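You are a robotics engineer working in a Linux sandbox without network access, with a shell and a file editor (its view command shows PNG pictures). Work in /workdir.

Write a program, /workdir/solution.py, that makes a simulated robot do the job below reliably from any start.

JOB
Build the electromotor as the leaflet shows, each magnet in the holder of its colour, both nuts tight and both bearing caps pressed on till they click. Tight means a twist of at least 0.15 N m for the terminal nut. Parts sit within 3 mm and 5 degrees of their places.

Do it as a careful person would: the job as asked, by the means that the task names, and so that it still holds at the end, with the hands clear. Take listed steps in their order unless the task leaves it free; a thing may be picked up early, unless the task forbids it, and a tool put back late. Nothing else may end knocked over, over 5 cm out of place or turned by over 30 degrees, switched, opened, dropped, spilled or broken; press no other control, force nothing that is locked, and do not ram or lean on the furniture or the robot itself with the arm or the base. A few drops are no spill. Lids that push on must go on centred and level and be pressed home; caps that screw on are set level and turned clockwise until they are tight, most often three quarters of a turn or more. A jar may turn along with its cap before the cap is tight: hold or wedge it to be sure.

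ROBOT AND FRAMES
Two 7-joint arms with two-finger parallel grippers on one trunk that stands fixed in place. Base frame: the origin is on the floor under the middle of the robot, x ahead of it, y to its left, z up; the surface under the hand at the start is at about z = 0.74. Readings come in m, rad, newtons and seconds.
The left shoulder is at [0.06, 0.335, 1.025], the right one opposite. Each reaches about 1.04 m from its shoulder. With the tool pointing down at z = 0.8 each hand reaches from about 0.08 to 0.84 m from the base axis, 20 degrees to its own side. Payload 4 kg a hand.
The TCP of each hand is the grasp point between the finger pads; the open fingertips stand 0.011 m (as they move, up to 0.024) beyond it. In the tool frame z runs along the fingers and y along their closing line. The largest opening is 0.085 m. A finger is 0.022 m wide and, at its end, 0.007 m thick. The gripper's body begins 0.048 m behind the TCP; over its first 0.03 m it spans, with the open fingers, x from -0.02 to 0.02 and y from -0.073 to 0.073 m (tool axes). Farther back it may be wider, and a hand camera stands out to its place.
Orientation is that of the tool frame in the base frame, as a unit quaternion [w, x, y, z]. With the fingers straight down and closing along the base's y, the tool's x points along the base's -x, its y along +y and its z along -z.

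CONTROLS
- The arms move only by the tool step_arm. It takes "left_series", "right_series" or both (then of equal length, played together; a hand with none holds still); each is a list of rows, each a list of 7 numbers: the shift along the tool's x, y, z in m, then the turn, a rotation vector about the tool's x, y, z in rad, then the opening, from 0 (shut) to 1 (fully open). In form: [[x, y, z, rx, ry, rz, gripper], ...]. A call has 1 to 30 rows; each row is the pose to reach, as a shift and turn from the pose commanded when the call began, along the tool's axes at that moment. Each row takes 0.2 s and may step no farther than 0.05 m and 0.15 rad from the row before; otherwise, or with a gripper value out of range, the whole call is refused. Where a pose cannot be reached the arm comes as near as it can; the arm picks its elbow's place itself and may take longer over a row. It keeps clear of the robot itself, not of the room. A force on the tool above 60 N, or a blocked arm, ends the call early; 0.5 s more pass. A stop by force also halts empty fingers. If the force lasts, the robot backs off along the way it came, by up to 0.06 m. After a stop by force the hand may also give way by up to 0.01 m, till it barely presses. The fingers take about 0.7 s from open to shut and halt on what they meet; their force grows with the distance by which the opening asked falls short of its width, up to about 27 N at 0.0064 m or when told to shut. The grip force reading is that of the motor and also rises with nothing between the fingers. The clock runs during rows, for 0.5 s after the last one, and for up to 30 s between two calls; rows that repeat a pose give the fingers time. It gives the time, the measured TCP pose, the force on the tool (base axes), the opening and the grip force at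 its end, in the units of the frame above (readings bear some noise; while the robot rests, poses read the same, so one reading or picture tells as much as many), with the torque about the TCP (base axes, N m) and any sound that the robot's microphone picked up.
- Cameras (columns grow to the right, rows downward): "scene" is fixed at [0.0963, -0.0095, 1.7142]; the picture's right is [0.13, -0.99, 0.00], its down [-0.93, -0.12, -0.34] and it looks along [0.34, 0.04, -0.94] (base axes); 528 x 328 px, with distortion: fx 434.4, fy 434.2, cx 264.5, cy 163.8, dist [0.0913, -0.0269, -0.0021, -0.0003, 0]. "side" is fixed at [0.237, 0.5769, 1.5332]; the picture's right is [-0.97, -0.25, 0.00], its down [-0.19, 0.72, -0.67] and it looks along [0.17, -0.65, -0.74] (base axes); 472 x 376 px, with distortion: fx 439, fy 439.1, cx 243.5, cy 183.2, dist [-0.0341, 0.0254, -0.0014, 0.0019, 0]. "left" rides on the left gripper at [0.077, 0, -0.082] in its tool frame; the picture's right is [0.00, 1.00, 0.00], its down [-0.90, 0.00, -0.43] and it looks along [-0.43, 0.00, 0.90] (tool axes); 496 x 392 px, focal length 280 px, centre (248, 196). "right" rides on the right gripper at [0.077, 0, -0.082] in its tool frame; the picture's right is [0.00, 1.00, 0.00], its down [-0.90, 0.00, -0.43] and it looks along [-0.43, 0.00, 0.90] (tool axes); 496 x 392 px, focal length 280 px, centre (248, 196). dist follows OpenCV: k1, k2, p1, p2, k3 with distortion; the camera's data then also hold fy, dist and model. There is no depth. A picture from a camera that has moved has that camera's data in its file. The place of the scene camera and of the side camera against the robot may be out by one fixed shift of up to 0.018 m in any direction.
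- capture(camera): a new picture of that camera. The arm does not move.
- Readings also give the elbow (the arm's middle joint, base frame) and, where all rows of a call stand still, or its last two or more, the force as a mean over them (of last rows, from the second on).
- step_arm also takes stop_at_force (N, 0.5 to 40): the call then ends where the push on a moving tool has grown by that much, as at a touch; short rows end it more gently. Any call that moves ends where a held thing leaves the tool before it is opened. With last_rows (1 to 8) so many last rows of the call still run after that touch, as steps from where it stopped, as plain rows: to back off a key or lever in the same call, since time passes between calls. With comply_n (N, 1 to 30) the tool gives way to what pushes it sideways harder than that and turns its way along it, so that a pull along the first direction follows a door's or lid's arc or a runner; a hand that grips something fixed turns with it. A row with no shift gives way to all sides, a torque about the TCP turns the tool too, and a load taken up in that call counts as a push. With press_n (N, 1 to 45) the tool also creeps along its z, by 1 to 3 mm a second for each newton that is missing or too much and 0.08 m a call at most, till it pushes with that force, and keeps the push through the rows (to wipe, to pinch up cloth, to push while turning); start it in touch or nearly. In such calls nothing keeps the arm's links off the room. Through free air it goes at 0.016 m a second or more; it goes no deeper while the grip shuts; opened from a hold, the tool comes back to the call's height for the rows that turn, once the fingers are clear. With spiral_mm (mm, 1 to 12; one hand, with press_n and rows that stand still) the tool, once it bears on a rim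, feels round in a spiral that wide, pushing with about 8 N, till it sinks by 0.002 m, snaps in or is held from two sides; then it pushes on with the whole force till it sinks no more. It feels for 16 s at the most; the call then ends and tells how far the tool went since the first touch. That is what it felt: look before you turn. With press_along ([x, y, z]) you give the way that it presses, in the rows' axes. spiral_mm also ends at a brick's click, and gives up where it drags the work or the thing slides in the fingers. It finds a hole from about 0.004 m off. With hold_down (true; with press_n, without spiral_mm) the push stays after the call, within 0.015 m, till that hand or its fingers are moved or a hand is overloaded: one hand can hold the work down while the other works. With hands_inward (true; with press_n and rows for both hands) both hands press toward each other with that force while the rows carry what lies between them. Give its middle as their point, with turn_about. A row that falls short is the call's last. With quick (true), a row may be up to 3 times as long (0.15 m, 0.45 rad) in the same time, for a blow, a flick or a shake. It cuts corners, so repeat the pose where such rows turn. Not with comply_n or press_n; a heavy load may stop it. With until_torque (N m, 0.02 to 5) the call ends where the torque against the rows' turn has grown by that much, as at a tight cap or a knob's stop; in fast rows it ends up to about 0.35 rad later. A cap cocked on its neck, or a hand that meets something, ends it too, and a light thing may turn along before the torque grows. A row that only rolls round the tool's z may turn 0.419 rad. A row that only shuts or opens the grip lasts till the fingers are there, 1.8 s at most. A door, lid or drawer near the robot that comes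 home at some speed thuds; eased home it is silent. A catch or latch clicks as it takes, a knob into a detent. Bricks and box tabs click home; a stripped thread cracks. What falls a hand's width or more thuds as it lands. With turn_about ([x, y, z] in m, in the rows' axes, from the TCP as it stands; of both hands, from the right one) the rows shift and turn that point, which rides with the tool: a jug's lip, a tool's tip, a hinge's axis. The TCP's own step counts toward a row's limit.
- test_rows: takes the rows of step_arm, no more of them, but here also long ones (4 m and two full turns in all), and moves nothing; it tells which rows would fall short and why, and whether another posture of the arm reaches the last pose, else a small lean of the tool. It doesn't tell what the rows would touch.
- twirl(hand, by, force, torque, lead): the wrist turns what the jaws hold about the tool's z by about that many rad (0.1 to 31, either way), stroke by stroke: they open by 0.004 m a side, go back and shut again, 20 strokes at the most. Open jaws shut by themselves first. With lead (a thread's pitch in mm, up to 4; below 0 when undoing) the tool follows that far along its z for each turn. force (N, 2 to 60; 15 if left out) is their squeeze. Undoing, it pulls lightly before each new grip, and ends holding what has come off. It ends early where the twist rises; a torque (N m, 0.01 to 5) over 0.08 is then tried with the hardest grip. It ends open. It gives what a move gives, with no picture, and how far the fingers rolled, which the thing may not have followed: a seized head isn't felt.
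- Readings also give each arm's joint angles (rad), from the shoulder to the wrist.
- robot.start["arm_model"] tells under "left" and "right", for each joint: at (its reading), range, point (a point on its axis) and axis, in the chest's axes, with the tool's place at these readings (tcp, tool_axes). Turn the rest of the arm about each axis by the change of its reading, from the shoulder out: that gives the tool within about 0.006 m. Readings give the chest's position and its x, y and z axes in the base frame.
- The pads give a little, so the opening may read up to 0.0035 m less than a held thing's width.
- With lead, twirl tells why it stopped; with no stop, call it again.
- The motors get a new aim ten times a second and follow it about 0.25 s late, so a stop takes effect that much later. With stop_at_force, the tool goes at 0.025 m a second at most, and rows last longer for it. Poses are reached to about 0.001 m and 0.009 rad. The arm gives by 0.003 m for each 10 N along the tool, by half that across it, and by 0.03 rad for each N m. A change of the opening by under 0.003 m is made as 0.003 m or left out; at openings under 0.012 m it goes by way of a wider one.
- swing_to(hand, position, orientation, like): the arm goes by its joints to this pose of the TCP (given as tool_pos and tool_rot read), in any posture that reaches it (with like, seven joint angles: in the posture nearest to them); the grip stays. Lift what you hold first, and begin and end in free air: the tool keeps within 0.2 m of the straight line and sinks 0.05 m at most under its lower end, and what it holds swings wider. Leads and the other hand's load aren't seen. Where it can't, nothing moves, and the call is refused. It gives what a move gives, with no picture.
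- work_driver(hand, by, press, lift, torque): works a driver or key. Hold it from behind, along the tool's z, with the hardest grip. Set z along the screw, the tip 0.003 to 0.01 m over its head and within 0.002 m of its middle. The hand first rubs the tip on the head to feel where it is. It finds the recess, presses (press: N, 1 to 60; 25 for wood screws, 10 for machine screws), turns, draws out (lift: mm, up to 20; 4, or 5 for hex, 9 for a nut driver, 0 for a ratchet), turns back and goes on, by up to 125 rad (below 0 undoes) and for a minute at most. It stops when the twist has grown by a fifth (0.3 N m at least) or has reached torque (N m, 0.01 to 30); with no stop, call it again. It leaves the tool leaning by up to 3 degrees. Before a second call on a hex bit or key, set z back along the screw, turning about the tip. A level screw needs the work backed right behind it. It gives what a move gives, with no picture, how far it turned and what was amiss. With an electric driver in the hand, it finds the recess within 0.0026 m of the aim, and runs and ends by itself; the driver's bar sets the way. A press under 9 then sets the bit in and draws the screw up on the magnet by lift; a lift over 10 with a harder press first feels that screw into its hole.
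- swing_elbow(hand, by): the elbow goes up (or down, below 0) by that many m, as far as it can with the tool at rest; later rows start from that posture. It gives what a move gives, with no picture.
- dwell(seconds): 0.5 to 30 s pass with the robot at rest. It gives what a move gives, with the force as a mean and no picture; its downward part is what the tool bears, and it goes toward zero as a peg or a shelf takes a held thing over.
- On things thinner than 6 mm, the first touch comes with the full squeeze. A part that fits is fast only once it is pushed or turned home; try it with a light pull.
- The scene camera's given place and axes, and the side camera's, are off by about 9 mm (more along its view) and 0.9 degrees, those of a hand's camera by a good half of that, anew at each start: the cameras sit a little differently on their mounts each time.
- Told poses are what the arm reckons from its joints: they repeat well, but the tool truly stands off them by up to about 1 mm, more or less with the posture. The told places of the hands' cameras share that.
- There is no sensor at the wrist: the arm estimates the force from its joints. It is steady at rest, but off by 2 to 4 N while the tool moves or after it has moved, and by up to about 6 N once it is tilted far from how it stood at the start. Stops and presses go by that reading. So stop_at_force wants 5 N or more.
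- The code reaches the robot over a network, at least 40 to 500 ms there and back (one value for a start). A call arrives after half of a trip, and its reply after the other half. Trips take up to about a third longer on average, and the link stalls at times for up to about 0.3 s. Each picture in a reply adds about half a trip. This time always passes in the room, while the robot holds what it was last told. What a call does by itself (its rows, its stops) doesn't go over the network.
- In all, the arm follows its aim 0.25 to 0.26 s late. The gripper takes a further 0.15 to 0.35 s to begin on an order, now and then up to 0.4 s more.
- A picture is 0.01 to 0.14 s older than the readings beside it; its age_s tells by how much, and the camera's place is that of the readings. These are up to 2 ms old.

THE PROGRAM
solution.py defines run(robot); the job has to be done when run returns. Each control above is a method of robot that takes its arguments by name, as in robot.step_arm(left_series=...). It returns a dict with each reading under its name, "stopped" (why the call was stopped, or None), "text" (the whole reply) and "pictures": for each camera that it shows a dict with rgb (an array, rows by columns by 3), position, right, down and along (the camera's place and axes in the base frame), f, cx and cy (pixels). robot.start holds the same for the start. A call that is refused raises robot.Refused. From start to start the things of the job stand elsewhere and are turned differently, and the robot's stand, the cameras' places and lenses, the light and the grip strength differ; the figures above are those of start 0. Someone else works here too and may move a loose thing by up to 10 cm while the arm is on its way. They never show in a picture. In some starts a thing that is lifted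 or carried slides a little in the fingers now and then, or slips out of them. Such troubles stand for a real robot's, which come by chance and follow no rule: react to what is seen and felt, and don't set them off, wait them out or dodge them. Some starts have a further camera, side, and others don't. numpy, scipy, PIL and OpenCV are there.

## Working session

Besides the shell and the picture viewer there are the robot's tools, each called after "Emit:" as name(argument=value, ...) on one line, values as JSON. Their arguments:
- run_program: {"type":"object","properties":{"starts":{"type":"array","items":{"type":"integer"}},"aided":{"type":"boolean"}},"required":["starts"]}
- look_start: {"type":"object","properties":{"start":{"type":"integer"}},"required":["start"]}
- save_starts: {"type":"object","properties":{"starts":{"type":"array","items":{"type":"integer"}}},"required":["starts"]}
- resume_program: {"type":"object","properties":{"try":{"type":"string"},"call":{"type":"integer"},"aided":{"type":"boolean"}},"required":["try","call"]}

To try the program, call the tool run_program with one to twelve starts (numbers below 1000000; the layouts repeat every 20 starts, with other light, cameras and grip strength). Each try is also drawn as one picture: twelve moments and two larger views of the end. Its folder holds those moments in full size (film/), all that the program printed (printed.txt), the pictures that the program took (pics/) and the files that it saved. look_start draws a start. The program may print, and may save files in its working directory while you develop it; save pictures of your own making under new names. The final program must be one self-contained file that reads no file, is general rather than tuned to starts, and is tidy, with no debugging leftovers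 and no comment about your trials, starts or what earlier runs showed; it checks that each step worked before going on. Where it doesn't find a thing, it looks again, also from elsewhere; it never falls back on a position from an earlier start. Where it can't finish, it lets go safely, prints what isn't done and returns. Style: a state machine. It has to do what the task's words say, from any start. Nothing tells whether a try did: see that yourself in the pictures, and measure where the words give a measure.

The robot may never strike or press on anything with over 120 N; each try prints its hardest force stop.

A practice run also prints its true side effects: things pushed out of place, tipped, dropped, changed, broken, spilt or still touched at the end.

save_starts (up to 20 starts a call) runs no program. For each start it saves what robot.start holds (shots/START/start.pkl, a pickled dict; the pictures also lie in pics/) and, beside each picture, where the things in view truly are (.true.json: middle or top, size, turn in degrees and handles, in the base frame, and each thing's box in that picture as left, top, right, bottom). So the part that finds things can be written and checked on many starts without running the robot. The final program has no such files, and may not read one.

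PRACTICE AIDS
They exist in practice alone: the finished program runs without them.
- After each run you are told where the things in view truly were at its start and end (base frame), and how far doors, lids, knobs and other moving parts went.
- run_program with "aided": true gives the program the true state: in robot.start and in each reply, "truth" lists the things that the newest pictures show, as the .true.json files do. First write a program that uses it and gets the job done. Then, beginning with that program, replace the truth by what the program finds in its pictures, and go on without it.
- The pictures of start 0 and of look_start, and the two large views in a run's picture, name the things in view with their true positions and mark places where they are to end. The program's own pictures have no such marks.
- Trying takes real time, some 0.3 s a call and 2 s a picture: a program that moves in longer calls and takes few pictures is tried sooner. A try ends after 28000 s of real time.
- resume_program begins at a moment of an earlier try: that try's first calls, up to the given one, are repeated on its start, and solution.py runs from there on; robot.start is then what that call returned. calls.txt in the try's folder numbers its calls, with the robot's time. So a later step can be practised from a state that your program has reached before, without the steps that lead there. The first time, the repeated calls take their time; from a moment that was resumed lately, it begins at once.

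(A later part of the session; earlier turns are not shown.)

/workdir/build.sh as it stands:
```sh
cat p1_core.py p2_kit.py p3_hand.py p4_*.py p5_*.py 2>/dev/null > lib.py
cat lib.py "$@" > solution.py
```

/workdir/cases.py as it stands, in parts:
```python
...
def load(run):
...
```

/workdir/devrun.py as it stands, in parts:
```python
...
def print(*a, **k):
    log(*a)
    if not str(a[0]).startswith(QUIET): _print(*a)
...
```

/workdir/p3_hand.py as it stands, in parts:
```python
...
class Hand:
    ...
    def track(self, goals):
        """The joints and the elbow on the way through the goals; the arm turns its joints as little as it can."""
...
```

Emit:
run_program(starts=[210,211,212,213,214,215,216,217,218,219,221,240])

```text
start 210: the program ran to its end; ended at 719 s after 321 calls; force stops 0; side effects: none; picture: runs/037_start210/film.png
truly, at the start (base frame, m): bearing post middle [0.44, 0.22, 0.789], turned -90.0 degrees; bearing post middle [0.44, 0.155, 0.789], turned -90.0 degrees; wound armature middle [0.61, -0.223, 0.787], turned 0.0 degrees; red magnet block middle [0.59, 0.225, 0.785], turned -90.0 degrees; blue magnet block middle [0.59, 0.15, 0.785], turned -90.0 degrees; brush holder middle [0.494, -0.165, 0.79], turned -90.0 degrees; brush holder middle [0.494, -0.22, 0.79], turned -90.0 degrees; bearing cap middle [0.51, 0.22, 0.772], turned -90.0 degrees; bearing cap middle [0.51, 0.155, 0.772], turned -90.0 degrees; terminal nut middle [0.43, -0.28, 0.772], turned -90.0 degrees; terminal nut middle [0.495, -0.28, 0.772], turned -90.0 degrees; motor base middle [0.52, -0.015, 0.786], turned -90.0 degrees; electromotor board middle [0.525, -0.025, 0.765], turned -90.0 degrees
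truly, at the end (base frame, m): bearing post middle [0.52, 0.04, 0.805], turned -90.0 degrees; bearing post middle [0.521, -0.073, 0.805], turned -90.0 degrees; wound armature middle [0.521, -0.014, 0.819], turned 0.0 degrees; red magnet block middle [0.494, -0.005, 0.815], turned -90.0 degrees; blue magnet block middle [0.546, -0.005, 0.815], turned -90.0 degrees; brush holder middle [0.491, -0.053, 0.806], turned -90.0 degrees; brush holder middle [0.551, -0.053, 0.806], turned 90.0 degrees; bearing cap middle [0.52, 0.04, 0.832], turned -90.0 degrees; bearing cap middle [0.521, -0.073, 0.832], turned -90.0 degrees; terminal nut middle [0.564, -0.053, 0.8], turned -160.0 degrees; terminal nut middle [0.476, -0.053, 0.8], turned -93.0 degrees; motor base middle [0.52, -0.015, 0.786], turned -90.0 degrees; electromotor board middle [0.525, -0.025, 0.765], turned -90.0 degrees; electromotor leaflet middle [0.83, -0.025, 0.873], turned -79.0 degrees
trouble: the nut is not on its stud

start 211: the program ran to its end; ended at 678 s after 310 calls; force stops 0; side effects: none; picture: runs/037_start211/film.png
truly, at the start (base frame, m): bearing post middle [0.34, 0.32, 0.789], turned -90.0 degrees; bearing post middle [0.34, 0.255, 0.789], turned -90.0 degrees; wound armature middle [0.51, -0.123, 0.787], turned 0.0 degrees; red magnet block middle [0.49, 0.325, 0.785], turned -90.0 degrees; blue magnet block middle [0.49, 0.25, 0.785], turned -90.0 degrees; brush holder middle [0.394, -0.065, 0.79], turned -90.0 degrees; brush holder middle [0.394, -0.12, 0.79], turned -90.0 degrees; bearing cap middle [0.41, 0.32, 0.772], turned -90.0 degrees; bearing cap middle [0.41, 0.255, 0.772], turned -90.0 degrees; terminal nut middle [0.33, -0.18, 0.772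], turned -90.0 degrees; terminal nut middle [0.395, -0.18, 0.772], turned -90.0 degrees; motor base middle [0.42, 0.085, 0.786], turned -90.0 degrees; electromotor board middle [0.425, 0.075, 0.765], turned -90.0 degrees; electromotor leaflet middle [0.72, 0.045, 0.873], turned -94.0 degrees
truly, at the end (base frame, m): bearing post middle [0.42, 0.14, 0.805], turned -90.0 degrees; bearing post middle [0.42, 0.027, 0.805], turned -90.0 degrees; wound armature middle [0.42, 0.087, 0.819], turned 0.0 degrees; red magnet block middle [0.394, 0.095, 0.815], turned -89.0 degrees; blue magnet block middle [0.446, 0.095, 0.815], turned -90.0 degrees; brush holder middle [0.39, 0.047, 0.806], turned -90.0 degrees; brush holder middle [0.45, 0.048, 0.806], turned 91.0 degrees; bearing cap middle [0.42, 0.14, 0.832], turned -90.0 degrees; bearing cap middle [0.42, 0.027, 0.832], turned -90.0 degrees; terminal nut middle [0.464, 0.047, 0.8], turned 171.0 degrees; terminal nut middle [0.376, 0.047, 0.8], turned -137.0 degrees; motor base middle [0.42, 0.085, 0.786], turned -90.0 degrees; electromotor board middle [0.425, 0.075, 0.765], turned -90.0 degrees; electromotor leaflet middle [0.72, 0.045, 0.873], turned -94.0 degrees
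trouble: the right arm was stopped: stopped in row 6 (right hand): the held thing left the tool; the commanded pose is now the measured one

start 212: the program ran to its end; ended at 706 s after 291 calls; force stops 0; side effects: none; picture: runs/037_start212/film.png
truly, at the start (base frame, m): bearing post middle [0.34, 0.32, 0.789], turned -90.0 degrees; bearing post middle [0.34, 0.255, 0.789], turned -90.0 degrees; wound armature middle [0.51, -0.123, 0.787], turned 0.0 degrees; red magnet block middle [0.49, 0.325, 0.785], turned -90.0 degrees; blue magnet block middle [0.49, 0.25, 0.785], turned -90.0 degrees; brush holder middle [0.394, -0.065, 0.79], turned -90.0 degrees; brush holder middle [0.394, -0.12, 0.79], turned -90.0 degrees; bearing cap middle [0.41, 0.32, 0.772], turned -90.0 degrees; bearing cap middle [0.41, 0.255, 0.772], turned -90.0 degrees; terminal nut middle [0.33, -0.18, 0.772], turned -90.0 degrees; terminal nut middle [0.395, -0.18, 0.772], turned -90.0 degrees; motor base middle [0.42, 0.085, 0.786], turned -90.0 degrees; electromotor board middle [0.425, 0.075, 0.765], turned -90.0 degrees; electromotor leaflet middle [0.727, 0.039, 0.873], turned -89.0 degrees
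truly, at the end (base frame, m): bearing post middle [0.421, 0.14, 0.805], turned -90.0 degrees; bearing post middle [0.42, 0.027, 0.805], turned -90.0 degrees; wound armature middle [0.421, 0.087, 0.819], turned 0.0 degrees; red magnet block middle [0.394, 0.095, 0.815], turned -90.0 degrees; blue magnet block middle [0.447, 0.095, 0.815], turned -90.0 degrees; brush holder middle [0.39, 0.047, 0.806], turned -90.0 degrees; brush holder middle [0.45, 0.047, 0.806], turned 90.0 degrees; bearing cap middle [0.421, 0.14, 0.832], turned -90.0 degrees; bearing cap middle [0.42, 0.027, 0.832], turned -90.0 degrees; terminal nut middle [0.464, 0.047, 0.8], turned 173.0 degrees; terminal nut middle [0.376, 0.047, 0.8], turned -118.0 degrees; motor base middle [0.42, 0.085, 0.786], turned -90.0 degrees; electromotor board middle [0.425, 0.075, 0.765], turned -90.0 degrees; electromotor leaflet middle [0.727, 0.039, 0.873], turned -89.0 degrees

start 213: the program ran to its end; ended at 613 s after 288 calls; force stops 0; side effects: none; picture: runs/037_start213/film.png
truly, at the start (base frame, m): bearing post middle [0.39, 0.22, 0.789], turned -90.0 degrees; bearing post middle [0.39, 0.155, 0.789], turned -90.0 degrees; wound armature middle [0.56, -0.223, 0.787], turned 0.0 degrees; red magnet block middle [0.54, 0.225, 0.785], turned -90.0 degrees; blue magnet block middle [0.54, 0.15, 0.785], turned -90.0 degrees; brush holder middle [0.444, -0.165, 0.79], turned -90.0 degrees; brush holder middle [0.444, -0.22, 0.79], turned -90.0 degrees; bearing cap middle [0.46, 0.22, 0.772], turned -90.0 degrees; bearing cap middle [0.46, 0.155, 0.772], turned -90.0 degrees; terminal nut middle [0.38, -0.28, 0.772], turned -90.0 degrees; terminal nut middle [0.445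, -0.28, 0.772], turned -90.0 degrees; motor base middle [0.47, -0.015, 0.786], turned -90.0 degrees; electromotor board middle [0.475, -0.025, 0.765], turned -90.0 degrees; electromotor leaflet middle [0.76, -0.077, 0.873], turned -91.0 degrees
truly, at the end (base frame, m): bearing post middle [0.47, 0.04, 0.805], turned -90.0 degrees; bearing post middle [0.471, -0.073, 0.805], turned -90.0 degrees; wound armature middle [0.471, -0.013, 0.819], turned 0.0 degrees; red magnet block middle [0.444, -0.005, 0.815], turned -90.0 degrees; blue magnet block middle [0.496, -0.005, 0.815], turned -90.0 degrees; brush holder middle [0.441, -0.053, 0.806], turned -90.0 degrees; brush holder middle [0.501, -0.052, 0.806], turned 91.0 degrees; bearing cap middle [0.47, 0.04, 0.832], turned -90.0 degrees; bearing cap middle [0.471, -0.073, 0.832], turned -90.0 degrees; terminal nut middle [0.514, -0.053, 0.8], turned -147.0 degrees; terminal nut middle [0.426, -0.053, 0.8], turned -89.0 degrees; motor base middle [0.47, -0.015, 0.786], turned -90.0 degrees; electromotor board middle [0.475, -0.025, 0.765], turned -90.0 degrees; electromotor leaflet middle [0.76, -0.077, 0.873], turned -91.0 degrees

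start 214: the program ran to its end; ended at 631 s after 286 calls; force stops 0; side effects: none; picture: runs/037_start214/film.png
truly, at the start (base frame, m): bearing post middle [0.39, 0.27, 0.789], turned -90.0 degrees; bearing post middle [0.39, 0.205, 0.789], turned -90.0 degrees; wound armature middle [0.56, -0.173, 0.787], turned 0.0 degrees; red magnet block middle [0.54, 0.275, 0.785], turned -90.0 degrees; blue magnet block middle [0.54, 0.2, 0.785], turned -90.0 degrees; brush holder middle [0.444, -0.115, 0.79], turned -90.0 degrees; brush holder middle [0.444, -0.17, 0.79], turned -90.0 degrees; bearing cap middle [0.46, 0.27, 0.772], turned -90.0 degrees; bearing cap middle [0.46, 0.205, 0.772], turned -90.0 degrees; terminal nut middle [0.38, -0.23, 0.772], turned -90.0 degrees; terminal nut middle [0.445, -0.23, 0.772], turned -90.0 degrees; motor base middle [0.47, 0.035, 0.786], turned -90.0 degrees; electromotor leaflet middle [0.785, 0.149, 0.873], turned -89.0 degrees; electromotor board middle [0.475, 0.025, 0.765], turned -90.0 degrees
truly, at the end (base frame, m): bearing post middle [0.471, 0.09, 0.805], turned -91.0 degrees; bearing post middle [0.47, -0.023, 0.805], turned -91.0 degrees; wound armature middle [0.471, 0.036, 0.819], turned 0.0 degrees; red magnet block middle [0.444, 0.045, 0.815], turned -91.0 degrees; blue magnet block middle [0.496, 0.044, 0.815], turned -91.0 degrees; brush holder middle [0.44, -0.003, 0.806], turned -89.0 degrees; brush holder middle [0.5, -0.003, 0.806], turned 90.0 degrees; bearing cap middle [0.471, 0.09, 0.832], turned -91.0 degrees; bearing cap middle [0.47, -0.023, 0.832], turned -91.0 degrees; terminal nut middle [0.514, -0.003, 0.8], turned -175.0 degrees; terminal nut middle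 [0.426, -0.003, 0.8], turned -99.0 degrees; motor base middle [0.47, 0.035, 0.786], turned -90.0 degrees; electromotor board middle [0.475, 0.025, 0.765], turned -90.0 degrees; electromotor leaflet middle [0.785, 0.149, 0.873], turned -89.0 degrees

start 215: the program ran to its end; ended at 683 s after 288 calls; force stops 0; side effects: none; picture: runs/037_start215/film.png
truly, at the start (base frame, m): bearing post middle [0.34, 0.37, 0.789], turned -90.0 degrees; bearing post middle [0.34, 0.305, 0.789], turned -90.0 degrees; wound armature middle [0.51, -0.073, 0.787], turned 0.0 degrees; red magnet block middle [0.49, 0.375, 0.785], turned -90.0 degrees; blue magnet block middle [0.49, 0.3, 0.785], turned -90.0 degrees; brush holder middle [0.394, -0.015, 0.79], turned -90.0 degrees; brush holder middle [0.394, -0.07, 0.79], turned -90.0 degrees; bearing cap middle [0.41, 0.37, 0.772], turned -90.0 degrees; bearing cap middle [0.41, 0.305, 0.772], turned -90.0 degrees; terminal nut middle [0.33, -0.13, 0.772], turned -90.0 degrees; terminal nut middle [0.395, -0.13, 0.772], turned -90.0 degrees; motor base middle [0.42, 0.135, 0.786], turned -90.0 degrees; electromotor board middle [0.425, 0.125, 0.765], turned -90.0 degrees
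truly, at the end (base frame, m): bearing post middle [0.421, 0.19, 0.805], turned -91.0 degrees; bearing post middle [0.42, 0.077, 0.805], turned -90.0 degrees; wound armature middle [0.421, 0.137, 0.819], turned 0.0 degrees; red magnet block middle [0.394, 0.145, 0.815], turned -91.0 degrees; blue magnet block middle [0.446, 0.145, 0.815], turned -91.0 degrees; brush holder middle [0.39, 0.097, 0.806], turned -89.0 degrees; brush holder middle [0.451, 0.097, 0.806], turned 90.0 degrees; bearing cap middle [0.421, 0.19, 0.832], turned 89.0 degrees; bearing cap middle [0.42, 0.077, 0.832], turned -90.0 degrees; terminal nut middle [0.464, 0.097, 0.8], turned -179.0 degrees; terminal nut middle [0.376, 0.097, 0.8], turned -115.0 degrees; motor base middle [0.42, 0.135, 0.786], turned -90.0 degrees; electromotor board middle [0.425, 0.125, 0.765], turned -90.0 degrees; electromotor leaflet middle [0.743, 0.06, 0.873], turned -106.0 degrees

start 216: the program ran to its end; ended at 619 s after 288 calls; force stops 0; side effects: none; picture: runs/037_start216/film.png
truly, at the start (base frame, m): bearing post middle [0.34, 0.27, 0.789], turned -90.0 degrees; bearing post middle [0.34, 0.205, 0.789], turned -90.0 degrees; wound armature middle [0.51, -0.173, 0.787], turned 0.0 degrees; red magnet block middle [0.49, 0.275, 0.785], turned -90.0 degrees; blue magnet block middle [0.49, 0.2, 0.785], turned -90.0 degrees; brush holder middle [0.394, -0.115, 0.79], turned -90.0 degrees; brush holder middle [0.394, -0.17, 0.79], turned -90.0 degrees; bearing cap middle [0.41, 0.27, 0.772], turned -90.0 degrees; bearing cap middle [0.41, 0.205, 0.772], turned -90.0 degrees; terminal nut middle [0.33, -0.23, 0.772], turned -90.0 degrees; terminal nut middle [0.395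, -0.23, 0.772], turned -90.0 degrees; motor base middle [0.42, 0.035, 0.786], turned -90.0 degrees; electromotor board middle [0.425, 0.025, 0.765], turned -90.0 degrees; electromotor leaflet middle [0.748, 0.043, 0.873], turned -108.0 degrees
truly, at the end (base frame, m): bearing post middle [0.421, 0.09, 0.805], turned -90.0 degrees; bearing post middle [0.42, -0.023, 0.805], turned -90.0 degrees; wound armature middle [0.421, 0.037, 0.819], turned 0.0 degrees; red magnet block middle [0.394, 0.045, 0.815], turned -90.0 degrees; blue magnet block middle [0.446, 0.045, 0.815], turned -90.0 degrees; brush holder middle [0.39, -0.003, 0.806], turned -89.0 degrees; brush holder middle [0.45, -0.004, 0.806], turned 89.0 degrees; bearing cap middle [0.421, 0.09, 0.832], turned -90.0 degrees; bearing cap middle [0.42, -0.023, 0.832], turned -90.0 degrees; terminal nut middle [0.464, -0.003, 0.8], turned -177.0 degrees; terminal nut middle [0.376, -0.003, 0.8], turned -117.0 degrees; motor base middle [0.42, 0.035, 0.786], turned -90.0 degrees; electromotor board middle [0.425, 0.025, 0.765], turned -90.0 degrees; electromotor leaflet middle [0.748, 0.043, 0.873], turned -108.0 degrees

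start 217: the program ran to its end; ended at 647 s after 290 calls; force stops 0; side effects: none; picture: runs/037_start217/film.png
truly, at the start (base frame, m): bearing post middle [0.39, 0.37, 0.789], turned -90.0 degrees; bearing post middle [0.39, 0.305, 0.789], turned -90.0 degrees; wound armature middle [0.56, -0.073, 0.787], turned 0.0 degrees; red magnet block middle [0.54, 0.375, 0.785], turned -90.0 degrees; blue magnet block middle [0.54, 0.3, 0.785], turned -90.0 degrees; brush holder middle [0.444, -0.015, 0.79], turned -90.0 degrees; brush holder middle [0.444, -0.07, 0.79], turned -90.0 degrees; bearing cap middle [0.46, 0.37, 0.772], turned -90.0 degrees; bearing cap middle [0.46, 0.305, 0.772], turned -90.0 degrees; terminal nut middle [0.38, -0.13, 0.772], turned -90.0 degrees; terminal nut middle [0.445, -0.13, 0.772], turned -90.0 degrees; motor base middle [0.47, 0.135, 0.786], turned -90.0 degrees; electromotor board middle [0.475, 0.125, 0.765], turned -90.0 degrees
truly, at the end (base frame, m): bearing post middle [0.47, 0.19, 0.805], turned -90.0 degrees; bearing post middle [0.47, 0.077, 0.805], turned -90.0 degrees; wound armature middle [0.471, 0.137, 0.819], turned 0.0 degrees; red magnet block middle [0.444, 0.145, 0.815], turned -90.0 degrees; blue magnet block middle [0.496, 0.145, 0.815], turned -90.0 degrees; brush holder middle [0.44, 0.097, 0.806], turned -90.0 degrees; brush holder middle [0.5, 0.097, 0.806], turned 91.0 degrees; bearing cap middle [0.47, 0.19, 0.832], turned 90.0 degrees; bearing cap middle [0.47, 0.077, 0.832], turned -90.0 degrees; terminal nut middle [0.514, 0.097, 0.8], turned 172.0 degrees; terminal nut middle [0.426, 0.097, 0.8], turned -117.0 degrees; motor base middle [0.47, 0.135, 0.786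], turned -90.0 degrees; electromotor board middle [0.475, 0.125, 0.765], turned -90.0 degrees; electromotor leaflet middle [0.79, 0.217, 0.873], turned -106.0 degrees

start 218: the program ran to its end; ended at 820 s after 331 calls; force stops 0; side effects: none; picture: runs/037_start218/film.png
truly, at the start (base frame, m): bearing post middle [0.34, 0.17, 0.789], turned -90.0 degrees; bearing post middle [0.34, 0.105, 0.789], turned -90.0 degrees; wound armature middle [0.51, -0.273, 0.787], turned 0.0 degrees; red magnet block middle [0.49, 0.175, 0.785], turned -90.0 degrees; blue magnet block middle [0.49, 0.1, 0.785], turned -90.0 degrees; brush holder middle [0.394, -0.215, 0.79], turned -90.0 degrees; brush holder middle [0.394, -0.27, 0.79], turned -90.0 degrees; bearing cap middle [0.41, 0.17, 0.772], turned -90.0 degrees; bearing cap middle [0.41, 0.105, 0.772], turned -90.0 degrees; terminal nut middle [0.33, -0.33, 0.772], turned -90.0 degrees; terminal nut middle [0.395, -0.33, 0.772], turned -90.0 degrees; motor base middle [0.42, -0.065, 0.786], turned -90.0 degrees; electromotor board middle [0.425, -0.075, 0.765], turned -90.0 degrees; electromotor leaflet middle [0.716, -0.154, 0.873], turned -88.0 degrees
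truly, at the end (base frame, m): bearing post middle [0.42, -0.01, 0.805], turned -90.0 degrees; bearing post middle [0.421, -0.123, 0.805], turned -90.0 degrees; wound armature middle [0.421, -0.063, 0.819], turned 0.0 degrees; red magnet block middle [0.395, -0.056, 0.815], turned -90.0 degrees; blue magnet block middle [0.446, -0.055, 0.815], turned -90.0 degrees; brush holder middle [0.391, -0.103, 0.806], turned -89.0 degrees; brush holder middle [0.451, -0.103, 0.806], turned 91.0 degrees; bearing cap middle [0.42, -0.01, 0.832], turned -90.0 degrees; bearing cap middle [0.421, -0.123, 0.832], turned -90.0 degrees; terminal nut middle [0.465, -0.103, 0.8], turned -146.0 degrees; terminal nut middle [0.377, -0.103, 0.8], turned -88.0 degrees; motor base middle [0.42, -0.065, 0.786], turned -90.0 degrees; electromotor board middle [0.425, -0.075, 0.765], turned -90.0 degrees; electromotor leaflet middle [0.716, -0.154, 0.873], turned -88.0 degrees
trouble: the left arm was stopped: stopped in row 4 (left hand): the held thing left the tool; the commanded pose is now the measured one

start 219: the program ran to its end; ended at 771 s after 310 calls; force stops 0; side effects: none; picture: runs/037_start219/film.png
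truly, at the start (base frame, m): bearing post middle [0.39, 0.22, 0.789], turned -90.0 degrees; bearing post middle [0.39, 0.155, 0.789], turned -90.0 degrees; wound armature middle [0.56, -0.223, 0.787], turned 0.0 degrees; red magnet block middle [0.54, 0.225, 0.785], turned -90.0 degrees; blue magnet block middle [0.54, 0.15, 0.785], turned -90.0 degrees; brush holder middle [0.444, -0.165, 0.79], turned -90.0 degrees; brush holder middle [0.444, -0.22, 0.79], turned -90.0 degrees; bearing cap middle [0.46, 0.22, 0.772], turned -90.0 degrees; bearing cap middle [0.46, 0.155, 0.772], turned -90.0 degrees; terminal nut middle [0.38, -0.28, 0.772], turned -90.0 degrees; terminal nut middle [0.445, -0.28, 0.772], turned -90.0 degrees; motor base middle [0.47, -0.015, 0.786], turned -90.0 degrees; electromotor board middle [0.475, -0.025, 0.765], turned -90.0 degrees
truly, at the end (base frame, m): bearing post middle [0.471, 0.04, 0.805], turned -90.0 degrees; bearing post middle [0.471, -0.073, 0.805], turned -90.0 degrees; wound armature middle [0.471, -0.013, 0.819], turned 0.0 degrees; red magnet block middle [0.445, -0.005, 0.815], turned -90.0 degrees; blue magnet block middle [0.497, -0.005, 0.815], turned -90.0 degrees; brush holder middle [0.441, -0.054, 0.806], turned -90.0 degrees; brush holder middle [0.501, -0.053, 0.806], turned 91.0 degrees; bearing cap middle [0.471, 0.04, 0.832], turned -90.0 degrees; bearing cap middle [0.471, -0.073, 0.832], turned -90.0 degrees; terminal nut middle [0.515, -0.053, 0.8], turned -155.0 degrees; terminal nut middle [0.427, -0.053, 0.8], turned -135.0 degrees; motor base middle [0.471, -0.015, 0.786], turned -90.0 degrees; electromotor board middle [0.475, -0.025, 0.765], turned -90.0 degrees; electromotor leaflet middle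 [0.779, -0.073, 0.873], turned -80.0 degrees
trouble: the right arm was stopped: stopped in row 6 (right hand): the held thing left the tool; the commanded pose is now the measured one

start 221: the program ran to its end; ended at 716 s after 308 calls; force stops 0; side effects: none; picture: runs/037_start221/film.png
truly, at the start (base frame, m): bearing post middle [0.39, 0.17, 0.789], turned -90.0 degrees; bearing post middle [0.39, 0.105, 0.789], turned -90.0 degrees; wound armature middle [0.56, -0.273, 0.787], turned 0.0 degrees; red magnet block middle [0.54, 0.175, 0.785], turned -90.0 degrees; blue magnet block middle [0.54, 0.1, 0.785], turned -90.0 degrees; brush holder middle [0.444, -0.215, 0.79], turned -90.0 degrees; brush holder middle [0.444, -0.27, 0.79], turned -90.0 degrees; bearing cap middle [0.46, 0.17, 0.772], turned -90.0 degrees; bearing cap middle [0.46, 0.105, 0.772], turned -90.0 degrees; terminal nut middle [0.38, -0.33, 0.772], turned -90.0 degrees; terminal nut middle [0.445, -0.33, 0.772], turned -90.0 degrees; motor base middle [0.47, -0.065, 0.786], turned -90.0 degrees; electromotor board middle [0.475, -0.075, 0.765], turned -90.0 degrees; electromotor leaflet middle [0.793, -0.076, 0.873], turned -105.0 degrees
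truly, at the end (base frame, m): bearing post middle [0.471, -0.01, 0.805], turned -90.0 degrees; bearing post middle [0.47, -0.123, 0.805], turned -90.0 degrees; wound armature middle [0.471, -0.064, 0.819], turned 0.0 degrees; red magnet block middle [0.444, -0.055, 0.815], turned -90.0 degrees; blue magnet block middle [0.496, -0.055, 0.815], turned -90.0 degrees; brush holder middle [0.44, -0.103, 0.806], turned -90.0 degrees; brush holder middle [0.5, -0.103, 0.806], turned 92.0 degrees; bearing cap middle [0.471, -0.01, 0.832], turned -91.0 degrees; bearing cap middle [0.47, -0.123, 0.832], turned -90.0 degrees; terminal nut middle [0.514, -0.103, 0.8], turned -161.0 degrees; terminal nut middle [0.426, -0.103, 0.8], turned -88.0 degrees; motor base middle [0.47, -0.065, 0.786], turned -90.0 degrees; electromotor board middle [0.475, -0.075, 0.765], turned -90.0 degrees; electromotor leaflet middle [0.793, -0.076, 0.873], turned -105.0 degrees
trouble: the bearing cap is not between the fingers

start 240: the program ran to its end; ended at 657 s after 288 calls; force stops 0; side effects: none; picture: runs/037_start240/film.png
truly, at the start (base frame, m): bearing post middle [0.34, 0.27, 0.789], turned -90.0 degrees; bearing post middle [0.34, 0.205, 0.789], turned -90.0 degrees; wound armature middle [0.51, -0.173, 0.787], turned 0.0 degrees; red magnet block middle [0.49, 0.275, 0.785], turned -90.0 degrees; blue magnet block middle [0.49, 0.2, 0.785], turned -90.0 degrees; brush holder middle [0.394, -0.115, 0.79], turned -90.0 degrees; brush holder middle [0.394, -0.17, 0.79], turned -90.0 degrees; bearing cap middle [0.41, 0.27, 0.772], turned -90.0 degrees; bearing cap middle [0.41, 0.205, 0.772], turned -90.0 degrees; terminal nut middle [0.33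, -0.23, 0.772], turned -90.0 degrees; terminal nut middle [0.395, -0.23, 0.772], turned -90.0 degrees; motor base middle [0.42, 0.035, 0.786], turned -90.0 degrees; electromotor leaflet middle [0.727, -0.065, 0.873], turned -97.0 degrees; electromotor board middle [0.425, 0.025, 0.765], turned -90.0 degrees
truly, at the end (base frame, m): bearing post middle [0.42, 0.09, 0.805], turned -90.0 degrees; bearing post middle [0.42, -0.023, 0.805], turned -90.0 degrees; wound armature middle [0.421, 0.036, 0.819], turned 0.0 degrees; red magnet block middle [0.394, 0.045, 0.815], turned -90.0 degrees; blue magnet block middle [0.446, 0.045, 0.815], turned -90.0 degrees; brush holder middle [0.39, -0.004, 0.806], turned -89.0 degrees; brush holder middle [0.451, -0.003, 0.806], turned 90.0 degrees; bearing cap middle [0.42, 0.09, 0.832], turned -90.0 degrees; bearing cap middle [0.42, -0.023, 0.832], turned -90.0 degrees; terminal nut middle [0.464, -0.003, 0.8], turned -162.0 degrees; terminal nut middle [0.376, -0.003, 0.8], turned -118.0 degrees; motor base middle [0.42, 0.035, 0.786], turned -90.0 degrees; electromotor board middle [0.425, 0.025, 0.765], turned -90.0 degrees; electromotor leaflet middle [0.727, -0.065, 0.873], turned -97.0 degrees
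```

```bash
cd /workdir; ls runs/037_start210/pics | wc -l; ls runs/037_start210/pics | head -150 | grep png | tr '\n' ' '; echo; awk '{printf "%s:%s:%s ", $1,$2,substr($4,1,4)}' runs/037_start210/calls.txt | cut -c1-4200; echo; cat sv2.py
```

```text
162
000_left.png 000_right.png 000_scene.png 000_side.png 001_left.png 002_right.png 012_right.png 014_right.png 016_right.png 019_right.png 022_right.png 024_left.png 027_left.png 029_left.png 031_left.png 034_left.png 036_left.png 040_left.png 042_left.png 047_left.png 051_left.png 056_left.png 059_left.png 062_left.png 065_left.png 070_left.png 076_left.png 080_right.png 084_right.png 086_right.png 091_right.png 097_right.png 100_right.png 104_right.png 106_right.png 112_right.png 118_right.png 123_right.png 126_right.png 129_right.png 133_right.png 174_right.png 176_right.png 180_right.png 182_right.png 185_right.png 187_right.png 210_right.png 213_right.png 216_right.png 218_right.png 222_right.png 264_right.png 266_right.png 269_right.png 272_right.png 276_right.png 281_right.png 285_left.png 288_left.png 290_left.png 294_left.png 302_left.png 305_left.png 308_left.png 310_left.png 314_left.png 322_left.png 324_left.png 328_left.png 331_left.png 335_left.png 340_left.png 342_left.png 345_left.png 
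1:0.1:capt 2:2.5:capt 3:9.2:step 4:11.1:step 5:15.5:step 6:17.3:step 7:18.7:step 8:21.6:step 9:21.7:capt 10:23.3:step 11:23.4:capt 12:26.6:step 13:26.6:capt 14:28.2:step 15:28.3:capt 16:31.8:step 17:31.8:capt 18:35.9:step 19:36.0:capt 20:37.6:step 21:37.6:capt 22:40.9:step 23:40.9:capt 24:42.3:step 25:42.4:capt 26:46.0:step 27:46.1:capt 28:49.2:step 29:49.3:capt 30:51.0:step 31:53.4:step 32:53.4:capt 33:55.1:step 34:55.2:capt 35:56.6:step 36:59.2:step 37:60.9:step 38:60.9:capt 39:63.7:step 40:65.8:step 41:65.9:capt 42:83.7:step 43:85.4:step 44:86.6:step 45:86.7:capt 46:89.7:step 47:89.8:capt 48:91.5:step 49:94.4:step 50:94.5:capt 51:96.1:step 52:96.2:capt 53:97.6:step 54:99.8:step 55:102.0:step 56:102.1:capt 57:105.4:step 58:107.6:step 59:109.3:step 60:110.5:step 61:110.6:capt 62:113.2:step 63:115.2:step 64:115.3:capt 65:117.8:step 66:121.4:step 67:121.4:capt 68:123.1:step 69:123.2:capt 70:124.7:step 71:126.2:step 72:128.1:step 73:128.2:capt 74:132.2:step 75:134.3:step 76:136.1:step 77:137.3:step 78:137.3:capt 79:138.4:step 80:140.4:step 81:140.5:capt 82:142.5:step 83:146.2:step 84:146.2:capt 85:147.9:step 86:148.0:capt 87:149.4:step 88:153.8:step 89:155.6:step 90:157.6:step 91:157.6:capt 92:161.8:step 93:164.0:step 94:165.8:step 95:166.9:step 96:167.0:capt 97:168.1:step 98:173.2:step 99:175.0:step 100:175.1:capt 101:177.7:step 102:181.2:step 103:181.3:capt 104:182.8:step 105:182.8:capt 106:184.3:step 107:186.7:step 108:188.6:step 109:188.7:capt 110:191.2:step 111:193.4:step 112:197.1:step 113:200.0:step 114:205.9:step 115:208.8:step 116:214.4:step 117:217.3:step 118:222.7:step 119:225.7:step 120:230.9:step 121:233.8:step 122:239.5:step 123:242.4:step 124:248.1:step 125:251.0:step 126:256.4:step 127:259.3:step 128:264.8:step 129:267.7:step 130:273.1:step 131:276.1:step 132:281.3:step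 133:284.2:step 134:289.8:step 135:293.5:step 136:294.7:step 137:295.6:step 138:299.8:step 139:300.7:step 140:301.9:step 141:306.1:step 142:306.1:capt 143:309.9:step 144:309.9:capt 145:314.3:step 146:317.5:step 147:317.6:capt 148:321.4:step 149:321.4:capt 150:327.3:step 151:329.3:step 152:329.3:capt 153:331.1:step 154:331.1:capt 155:332.6:step 156:334.8:step 157:339.0:step 158:342.0:step 159:347.4:step 160:351.0:step 161:356.1:step 162:360.9:step 163:365.9:step 164:368.0:step 165:370.9:step 166:376.1:step 167:381.3:step 168:383.2:step 169:384.9:step 170:397.0:twir 171:397.9:step 172:399.1:step 173:399.1:capt 174:400.2:step 175:403.2:step 176:403.3:capt 177:405.3:step 178:408.8:step 179:408.9:capt 180:410.6:step 181:410.6:capt 182:412.1:step 183:414.7:step 184:416.7:step 185:416.7:capt 186:419.7:step 187:421.8:step 188:426.5:step 189:429.8:step 190:435.4:step 191:438.7:step 192:444.3:step 193:447.5:step 194:453.1:step 195:456.3:step 196:460.9:step 197:464.2:step 198:469.0:step 199:472.3:step 200:477.3:step 201:481.1:step 202:485.8:step 203:489.1:step 204:493.9:step 205:497.1:step 206:502.2:step 207:505.4:step 208:510.2:step 209:513.6:step 210:518.4:step 211:522.9:step 212:528.5:step 213:533.7:step 214:539.3:step 215:543.6:step 216:544.9:step 217:548.1:step 218:561.1:twir 219:562.0:step 220:563.2:step 221:563.2:capt 222:566.4:step 223:566.4:capt 224:567.8:step 225:570.9:step 226:571.0:capt 227:572.1:step 228:573.5:step 229:573.5:capt 230:575.0:step 231:577.4:step 232:578.7:step 233:578.8:capt 234:583.0:step 235:585.2:step 236:587.0:step 237:588.1:step 238:588.2:capt 239:591.5:step 240:594.8:step 241:594.8:capt 242:596.5:step 243:600.5:step 244:600.6:capt 245:602.1:step 246:602.2:capt 247:603.6:step 248:606.0:step 249:607.2:step 250:607.2:capt 251:610.2:step 252:612.4:step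 253:614.5:step 254:616.7:step 255:618.2:step 256:619.6:step 257:620.8:step 258:620.8:capt 259:623.7:step 260:623.8:capt 261:625.4:step 262:629.4:step 263:629.5:capt 264:631.5:step 265:631.6:capt 266:633.0:step 267:635.2:step 268:636.4:step 269:636.4:capt 270:639.3:step 271:641.5:step 272:643.6:step 273:645.8:step 274:647.4:step 275:648.7:step 276:649.9:step 277:650.0:capt 278:653.3:step 279:653.4:capt 280:654.8:step 281:658.0:step 282:658.1:capt 283:659.2:step 284:660.7:step 285:660.8:capt 286:662.2:step 287:664.8:step 288:666.9:step 289:667.0:capt 290:670.5:step 291:672.6:step 

# python3 sv2.py run:shot[:x0,y0,x1,y1] ... ncols
from dev import *
ims=[]; C={}
for a in sys.argv[1:-1]:
    f=a.split(':'); E=C.setdefault(f[0],None) or pickle.load(open(f'runs/{f[0]}/shots.pkl','rb')); C[f[0]]=E
    im=np.ascontiguousarray(E[int(f[1])]['data']['rgb'][...,::-1])
    if len(f)>2: x0,y0,x1,y1=eval(f[2]); im=im[y0:y1,x0:x1]
    sc=min(496/im.shape[1],392/im.shape[0]); im=cv2.resize(im,None,fx=sc,fy=sc,interpolation=cv2.INTER_CUBIC)[:392,:496]
    o=np.zeros((392,496,3),np.uint8); o[:im.shape[0],:im.shape[1]]=im; cv2.putText(o,f[0][-7:]+':'+f[1],(4,16),0,0.55,(255,255,255),2); ims.append(o)
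sheet(ims,int(sys.argv[-1]))
```

```bash
cd /workdir && cat > pv.py <<'E'
# python3 pv.py RUN ncols pic[:x0,y0,x1,y1] ...  -> v/a.png
import sys,cv2,numpy as np
ims=[]
for a in sys.argv[3:]:
    f=a.split(':'); im=cv2.imread(f'runs/{sys.argv[1]}/pics/{f[0]}.png')
    if len(f)>1: x0,y0,x1,y1=eval(f[1]); im=im[y0:y1,x0:x1]
    sc=min(400/im.shape[1],316/im.shape[0]); im=cv2.resize(im,None,fx=sc,fy=sc,interpolation=cv2.INTER_CUBIC)[:316,:400]
    o=np.zeros((316,400,3),np.uint8); o[:im.shape[0],:im.shape[1]]=im; cv2.putText(o,f[0],(4,16),0,0.55,(255,255,255),2); ims.append(o)
n=int(sys.argv[2])
while len(ims)%n: ims.append(0*ims[0])
cv2.imwrite('v/a.png',np.vstack([np.hstack(ims[i:i+n]) for i in range(0,len(ims),n)]))
E
python3 pv.py 037_start210 3 133_right:140,130,356,300 174_right 176_right 180_right 185_right 187_right:140,130,356,300
```

```text
(no output)
```

View /workdir/v/a.png

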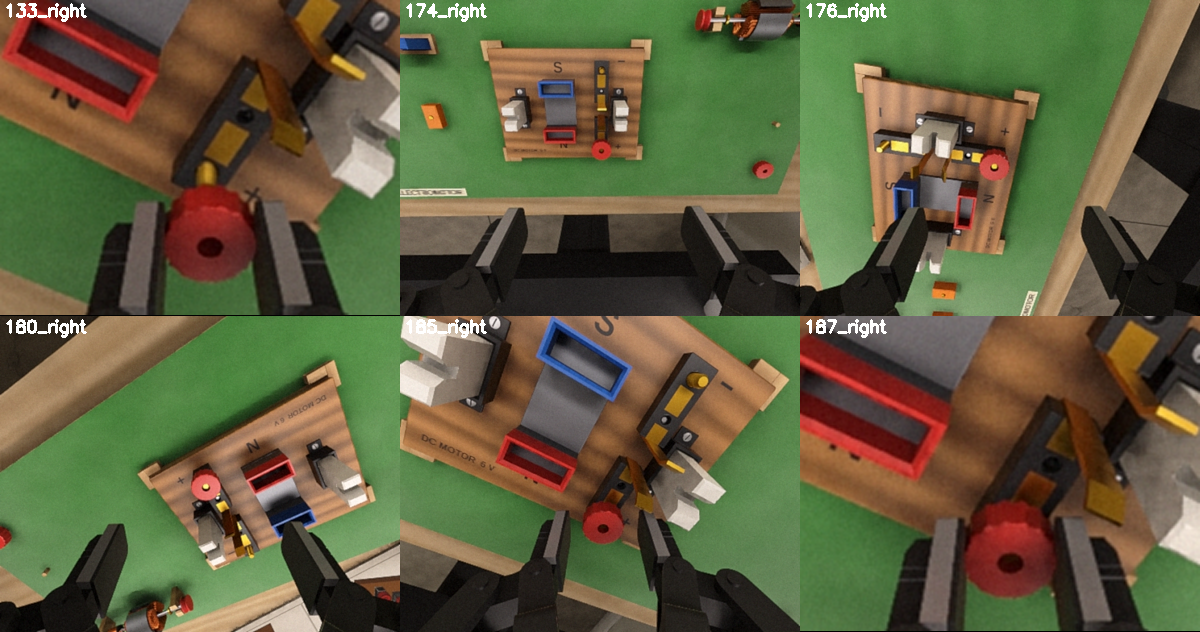

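```bash
cd /workdir && sh build.sh devrun.py && python3 -c "import solution"; rm -f log.txt; cat lg.sh
```

```text
# sh lg.sh run from-regex lines
awk -v p="$2" '$0~p{f=1} f' runs/$1/log.txt | sed 's/the force on the tool changed by as much as was asked.*/touch/; s/the commanded pose.*//' | cut -c1-${4:-190} | head -${3:-50}
```

Emit:
run_program(starts=[210,221], aided=true)

```text
start 210: the program ran to its end; ended at 625 s after 289 calls; force stops 0; side effects: none; picture: runs/038_start210/film.png
truly, at the start (base frame, m): bearing post middle [0.44, 0.22, 0.789], turned -90.0 degrees; bearing post middle [0.44, 0.155, 0.789], turned -90.0 degrees; wound armature middle [0.61, -0.223, 0.787], turned 0.0 degrees; red magnet block middle [0.59, 0.225, 0.785], turned -90.0 degrees; blue magnet block middle [0.59, 0.15, 0.785], turned -90.0 degrees; brush holder middle [0.494, -0.165, 0.79], turned -90.0 degrees; brush holder middle [0.494, -0.22, 0.79], turned -90.0 degrees; bearing cap middle [0.51, 0.22, 0.772], turned -90.0 degrees; bearing cap middle [0.51, 0.155, 0.772], turned -90.0 degrees; terminal nut middle [0.43, -0.28, 0.772], turned -90.0 degrees; terminal nut middle [0.495, -0.28, 0.772], turned -90.0 degrees; motor base middle [0.52, -0.015, 0.786], turned -90.0 degrees; electromotor board middle [0.525, -0.025, 0.765], turned -90.0 degrees
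truly, at the end (base frame, m): bearing post middle [0.52, 0.04, 0.805], turned -90.0 degrees; bearing post middle [0.52, -0.073, 0.805], turned -90.0 degrees; wound armature middle [0.52, -0.014, 0.819], turned 0.0 degrees; red magnet block middle [0.494, -0.005, 0.815], turned -90.0 degrees; blue magnet block middle [0.546, -0.005, 0.815], turned -90.0 degrees; brush holder middle [0.49, -0.053, 0.806], turned -90.0 degrees; brush holder middle [0.55, -0.053, 0.806], turned 90.0 degrees; bearing cap middle [0.52, 0.04, 0.832], turned -90.0 degrees; bearing cap middle [0.52, -0.073, 0.832], turned -90.0 degrees; terminal nut middle [0.564, -0.053, 0.8], turned -148.0 degrees; terminal nut middle [0.476, -0.053, 0.8], turned -89.0 degrees; motor base middle [0.52, -0.015, 0.786], turned -90.0 degrees; electromotor board middle [0.525, -0.025, 0.765], turned -90.0 degrees; electromotor leaflet middle [0.83, -0.025, 0.873], turned -79.0 degrees
slid [ 0.   0.2 -5.1 -0.4  1.  -0.2]
robot time 624.9 real 389 calls 289
elbows [ 0.36 -0.4 ]

start 221: the program ran to its end; ended at 672 s after 288 calls; force stops 0; side effects: none; picture: runs/038_start221/film.png
truly, at the start (base frame, m): bearing post middle [0.39, 0.17, 0.789], turned -90.0 degrees; bearing post middle [0.39, 0.105, 0.789], turned -90.0 degrees; wound armature middle [0.56, -0.273, 0.787], turned 0.0 degrees; red magnet block middle [0.54, 0.175, 0.785], turned -90.0 degrees; blue magnet block middle [0.54, 0.1, 0.785], turned -90.0 degrees; brush holder middle [0.444, -0.215, 0.79], turned -90.0 degrees; brush holder middle [0.444, -0.27, 0.79], turned -90.0 degrees; bearing cap middle [0.46, 0.17, 0.772], turned -90.0 degrees; bearing cap middle [0.46, 0.105, 0.772], turned -90.0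 degrees; terminal nut middle [0.38, -0.33, 0.772], turned -90.0 degrees; terminal nut middle [0.445, -0.33, 0.772], turned -90.0 degrees; motor base middle [0.47, -0.065, 0.786], turned -90.0 degrees; electromotor board middle [0.475, -0.075, 0.765], turned -90.0 degrees; electromotor leaflet middle [0.793, -0.076, 0.873], turned -105.0 degrees
truly, at the end (base frame, m): bearing post middle [0.471, -0.01, 0.805], turned -90.0 degrees; bearing post middle [0.47, -0.123, 0.805], turned -90.0 degrees; wound armature middle [0.471, -0.064, 0.819], turned 0.0 degrees; red magnet block middle [0.444, -0.055, 0.815], turned -90.0 degrees; blue magnet block middle [0.496, -0.056, 0.815], turned -91.0 degrees; brush holder middle [0.44, -0.103, 0.806], turned -92.0 degrees; brush holder middle [0.5, -0.104, 0.806], turned 90.0 degrees; bearing cap middle [0.471, -0.01, 0.832], turned -90.0 degrees; bearing cap middle [0.47, -0.123, 0.832], turned -90.0 degrees; terminal nut middle [0.514, -0.103, 0.8], turned -161.0 degrees; terminal nut middle [0.426, -0.103, 0.8], turned -88.0 degrees; motor base middle [0.47, -0.065, 0.786], turned -90.0 degrees; electromotor board middle [0.475, -0.075, 0.765], turned -90.0 degrees; electromotor leaflet middle [0.793, -0.076, 0.873], turned -105.0 degrees
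slid [-1.2 -0.1 -1.7 -0.1 -4.  -0.2]
slid [-0.3  0.  -1.  -0.1  0.2 -0.2]
robot time 672.1 real 402 calls 288
elbows [ 0.38 -0.45]
```

```bash
cd /workdir && cat > solution.py <<'E'
def run(robot):
    print("\n".join(l for l in robot.start["text"].split("\n") if not l.startswith(("left", "chest"))))
E
ls runs/037_start221/pics | grep png | tail -42 | tr '\n' ' '; python3 - <<'E'
import pickle, numpy as np
T=pickle.load(open('/workdir/runs/038_start210/track.pkl','rb'))
for n,name,kw,r in T:
    if 128<=n<=142: print(n,name,len(kw.get('right_series',[])),{k:v for k,v in kw.items() if 'series' not in k}, round(kw.get('right_series',[[0]*7])[-1][6]*85,1), r['right_opening'], r['right_grip_force'])
E
```

```text
135_right.png 180_right.png 182_right.png 185_right.png 187_right.png 192_right.png 234_right.png 236_right.png 239_right.png 241_right.png 245_right.png 251_right.png 254_left.png 257_left.png 261_left.png 265_left.png 267_left.png 269_left.png 272_left.png 274_left.png 278_left.png 280_left.png 284_left.png 291_left.png 293_left.png 297_left.png 299_left.png 303_left.png 310_left.png 312_left.png 316_left.png 318_left.png 322_left.png 327_left.png 329_left.png 332_left.png 335_left.png 340_left.png 345_left.png 347_left.png 350_left.png 352_left.png 128 step_arm 11 {} 18.9 0.0231 22.3
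129 step_arm 9 {'until_torque': 0.5} 18.9 0.0228 21.4
130 step_arm 11 {} 18.9 0.0231 21.7
131 step_arm 9 {'until_torque': 0.5} 18.9 0.0231 21.3
132 step_arm 11 {} 18.9 0.0237 24.6
133 step_arm 9 {'until_torque': 0.5} 18.9 0.0228 19.6
134 step_arm 11 {} 18.9 0.0231 21.7
135 step_arm 9 {'until_torque': 0.5} 18.9 0.0231 20.4
136 step_arm 11 {} 18.9 0.0231 21.6
137 step_arm 9 {'until_torque': 0.5} 18.9 0.0231 21.9
138 step_arm 2 {} 28.4 0.0279 0.0
139 step_arm 12 {} 28.4 0.0279 0.1
140 twirl 0 {'hand': 'right', 'by': 0.8, 'lead': 0.8, 'torque': 0.25, 'force': 25} 0 0.0348 0.0
141 step_arm 2 {} 34.8 0.0348 0.1
142 step_arm 3 {} 34.8 0.0348 0.0
```

Emit:
resume_program(try="037_start210", call=138, aided=true)

```text
start 210: the program ran to its end; ended at 300 s after 0 calls; force stops 0; side effects: none; picture: runs/039_start210/film.png
truly, at the start (base frame, m): bearing post middle [0.44, 0.22, 0.789], turned -90.0 degrees; bearing post middle [0.44, 0.155, 0.789], turned -90.0 degrees; wound armature middle [0.61, -0.223, 0.787], turned 0.0 degrees; red magnet block middle [0.59, 0.225, 0.785], turned -90.0 degrees; blue magnet block middle [0.59, 0.15, 0.785], turned -90.0 degrees; brush holder middle [0.494, -0.165, 0.79], turned -90.0 degrees; brush holder middle [0.494, -0.22, 0.79], turned -90.0 degrees; bearing cap middle [0.51, 0.22, 0.772], turned -90.0 degrees; bearing cap middle [0.51, 0.155, 0.772], turned -90.0 degrees; terminal nut middle [0.43, -0.28, 0.772], turned -90.0 degrees; terminal nut middle [0.495, -0.28, 0.772], turned -90.0 degrees; motor base middle [0.52, -0.015, 0.786], turned -90.0 degrees; electromotor board middle [0.525, -0.025, 0.765], turned -90.0 degrees
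truly, at the end (base frame, m): bearing post middle [0.521, 0.04, 0.805], turned -90.0 degrees; bearing post middle [0.52, -0.072, 0.805], turned -91.0 degrees; wound armature middle [0.61, -0.223, 0.787], turned 0.0 degrees; red magnet block middle [0.59, 0.225, 0.785], turned -90.0 degrees; blue magnet block middle [0.59, 0.15, 0.785], turned -90.0 degrees; brush holder middle [0.49, -0.052, 0.806], turned -90.0 degrees; brush holder middle [0.551, -0.053, 0.806], turned 89.0 degrees; bearing cap middle [0.51, 0.22, 0.772], turned -90.0 degrees; bearing cap middle [0.51, 0.155, 0.772], turned -90.0 degrees; terminal nut middle [0.43, -0.28, 0.772], turned -90.0 degrees; terminal nut middle [0.476, -0.052, 0.8], turned -89.0 degrees; motor base middle [0.52, -0.014, 0.786], turned -90.0 degrees; electromotor board middle [0.525, -0.025, 0.765], turned -90.0 degrees; electromotor leaflet middle [0.83, -0.025, 0.873], turned -79.0 degrees
t: 299.8
right_tool_pos: [0.476, -0.0512, 0.8316]
right_tool_rot: [0.001, 0.389, 0.921, 0.001]
right_force: [1.4, 1.3, 0.7]
right_moment: [-0.21, 0.1, 0.08]
right_opening: 0.0183
right_grip_force: 0.0
right_joint angles: [-0.023, 1.066, -1.22, 1.59, 1.047, 1.255, 0.951]
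right_elbow: [0.4251, -0.348, 1.2328]
right joints allow a turn about the tool's z of: [5.585, -2.269]
```

```bash
cd /workdir && python3 - <<'E'
import pickle, numpy as np
T=pickle.load(open('/workdir/runs/038_start210/track.pkl','rb'))
for n,name,kw,r in T:
    if 109<=n<=142: print(n,name,len(kw.get('right_series',[])),r['right_tool_pos'],r['right_force'], r['right_opening'])
E
python3 pv.py 037_start221 3 257_left 261_left 265_left 267_left 269_left 272_left
```

```text
109 step_arm 8 [0.4767, -0.0514, 0.8321] [0.8, 0.1, 4.5] 0.0237
110 step_arm 7 [0.4767, -0.0522, 0.8299] [-0.1, -1.1, 0.4] 0.0228
111 step_arm 9 [0.4763, -0.0512, 0.8298] [0.1, -0.9, 0.2] 0.0228
112 step_arm 11 [0.4771, -0.0518, 0.8301] [2.2, 0.7, 1.1] 0.0237
113 step_arm 9 [0.476, -0.0517, 0.8296] [-0.8, -2.9, 0.0] 0.0237
114 step_arm 11 [0.4767, -0.0519, 0.8295] [0.4, 0.6, 1.1] 0.0237
115 step_arm 9 [0.4762, -0.0518, 0.829] [-0.8, -3.2, 0.2] 0.0237
116 step_arm 11 [0.4767, -0.0516, 0.8293] [1.1, 0.1, 0.6] 0.0228
117 step_arm 9 [0.4757, -0.0518, 0.8285] [-1.1, -3.5, -0.5] 0.0228
118 step_arm 11 [0.4769, -0.052, 0.8292] [2.0, 1.2, -0.5] 0.0237
119 step_arm 9 [0.4762, -0.0518, 0.8285] [-0.3, -1.3, 0.6] 0.0231
120 step_arm 11 [0.477, -0.0515, 0.8279] [0.5, 1.3, 0.5] 0.0237
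121 step_arm 9 [0.4762, -0.0518, 0.8275] [-0.3, -3.7, 2.0] 0.0237
122 step_arm 11 [0.4768, -0.052, 0.8284] [0.5, 0.4, -0.1] 0.0231
123 step_arm 9 [0.4763, -0.0515, 0.8275] [-1.4, -3.5, 0.9] 0.0228
124 step_arm 11 [0.4766, -0.0516, 0.828] [1.2, 0.8, 0.1] 0.0231
125 step_arm 9 [0.4766, -0.0522, 0.8274] [-0.5, -3.5, -0.2] 0.0231
126 step_arm 11 [0.4767, -0.0517, 0.8275] [1.4, 0.0, 1.3] 0.0237
127 step_arm 9 [0.4762, -0.052, 0.8269] [0.0, -2.8, 0.4] 0.0237
128 step_arm 11 [0.4765, -0.052, 0.827] [0.6, -0.2, 0.3] 0.0231
129 step_arm 9 [0.4764, -0.0522, 0.8262] [-2.0, -1.0, -1.1] 0.0228
130 step_arm 11 [0.4766, -0.0521, 0.8265] [-0.6, -0.6, 0.6] 0.0231
131 step_arm 9 [0.4753, -0.0513, 0.8264] [-0.7, -4.7, 0.8] 0.0231
132 step_arm 11 [0.4766, -0.0522, 0.8263] [-1.1, -1.3, 0.8] 0.0237
133 step_arm 9 [0.4756, -0.0517, 0.8264] [-1.9, -2.7, 1.0] 0.0228
134 step_arm 11 [0.4766, -0.0522, 0.8254] [-1.2, -1.0, 1.2] 0.0231
135 step_arm 9 [0.4756, -0.0514, 0.8266] [-1.8, -3.2, 1.8] 0.0231
136 step_arm 11 [0.477, -0.0528, 0.8248] [2.2, -1.8, 0.7] 0.0231
137 step_arm 9 [0.4756, -0.0514, 0.8257] [-1.9, -1.6, 0.9] 0.0231
138 step_arm 2 [0.4756, -0.0513, 0.8257] [0.8, 0.7, -0.5] 0.0279
139 step_arm 12 [0.477, -0.052, 0.8248] [1.3, 0.8, -0.1] 0.0279
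140 twirl 0 [0.4758, -0.0519, 0.8253] [2.0, 0.8, -0.1] 0.0348
141 step_arm 2 [0.4758, -0.052, 0.8252] [1.9, 0.7, -0.1] 0.0348
142 step_arm 3 [0.4764, -0.0519, 0.8704] [1.0, 0.8, 0.8] 0.0348
```

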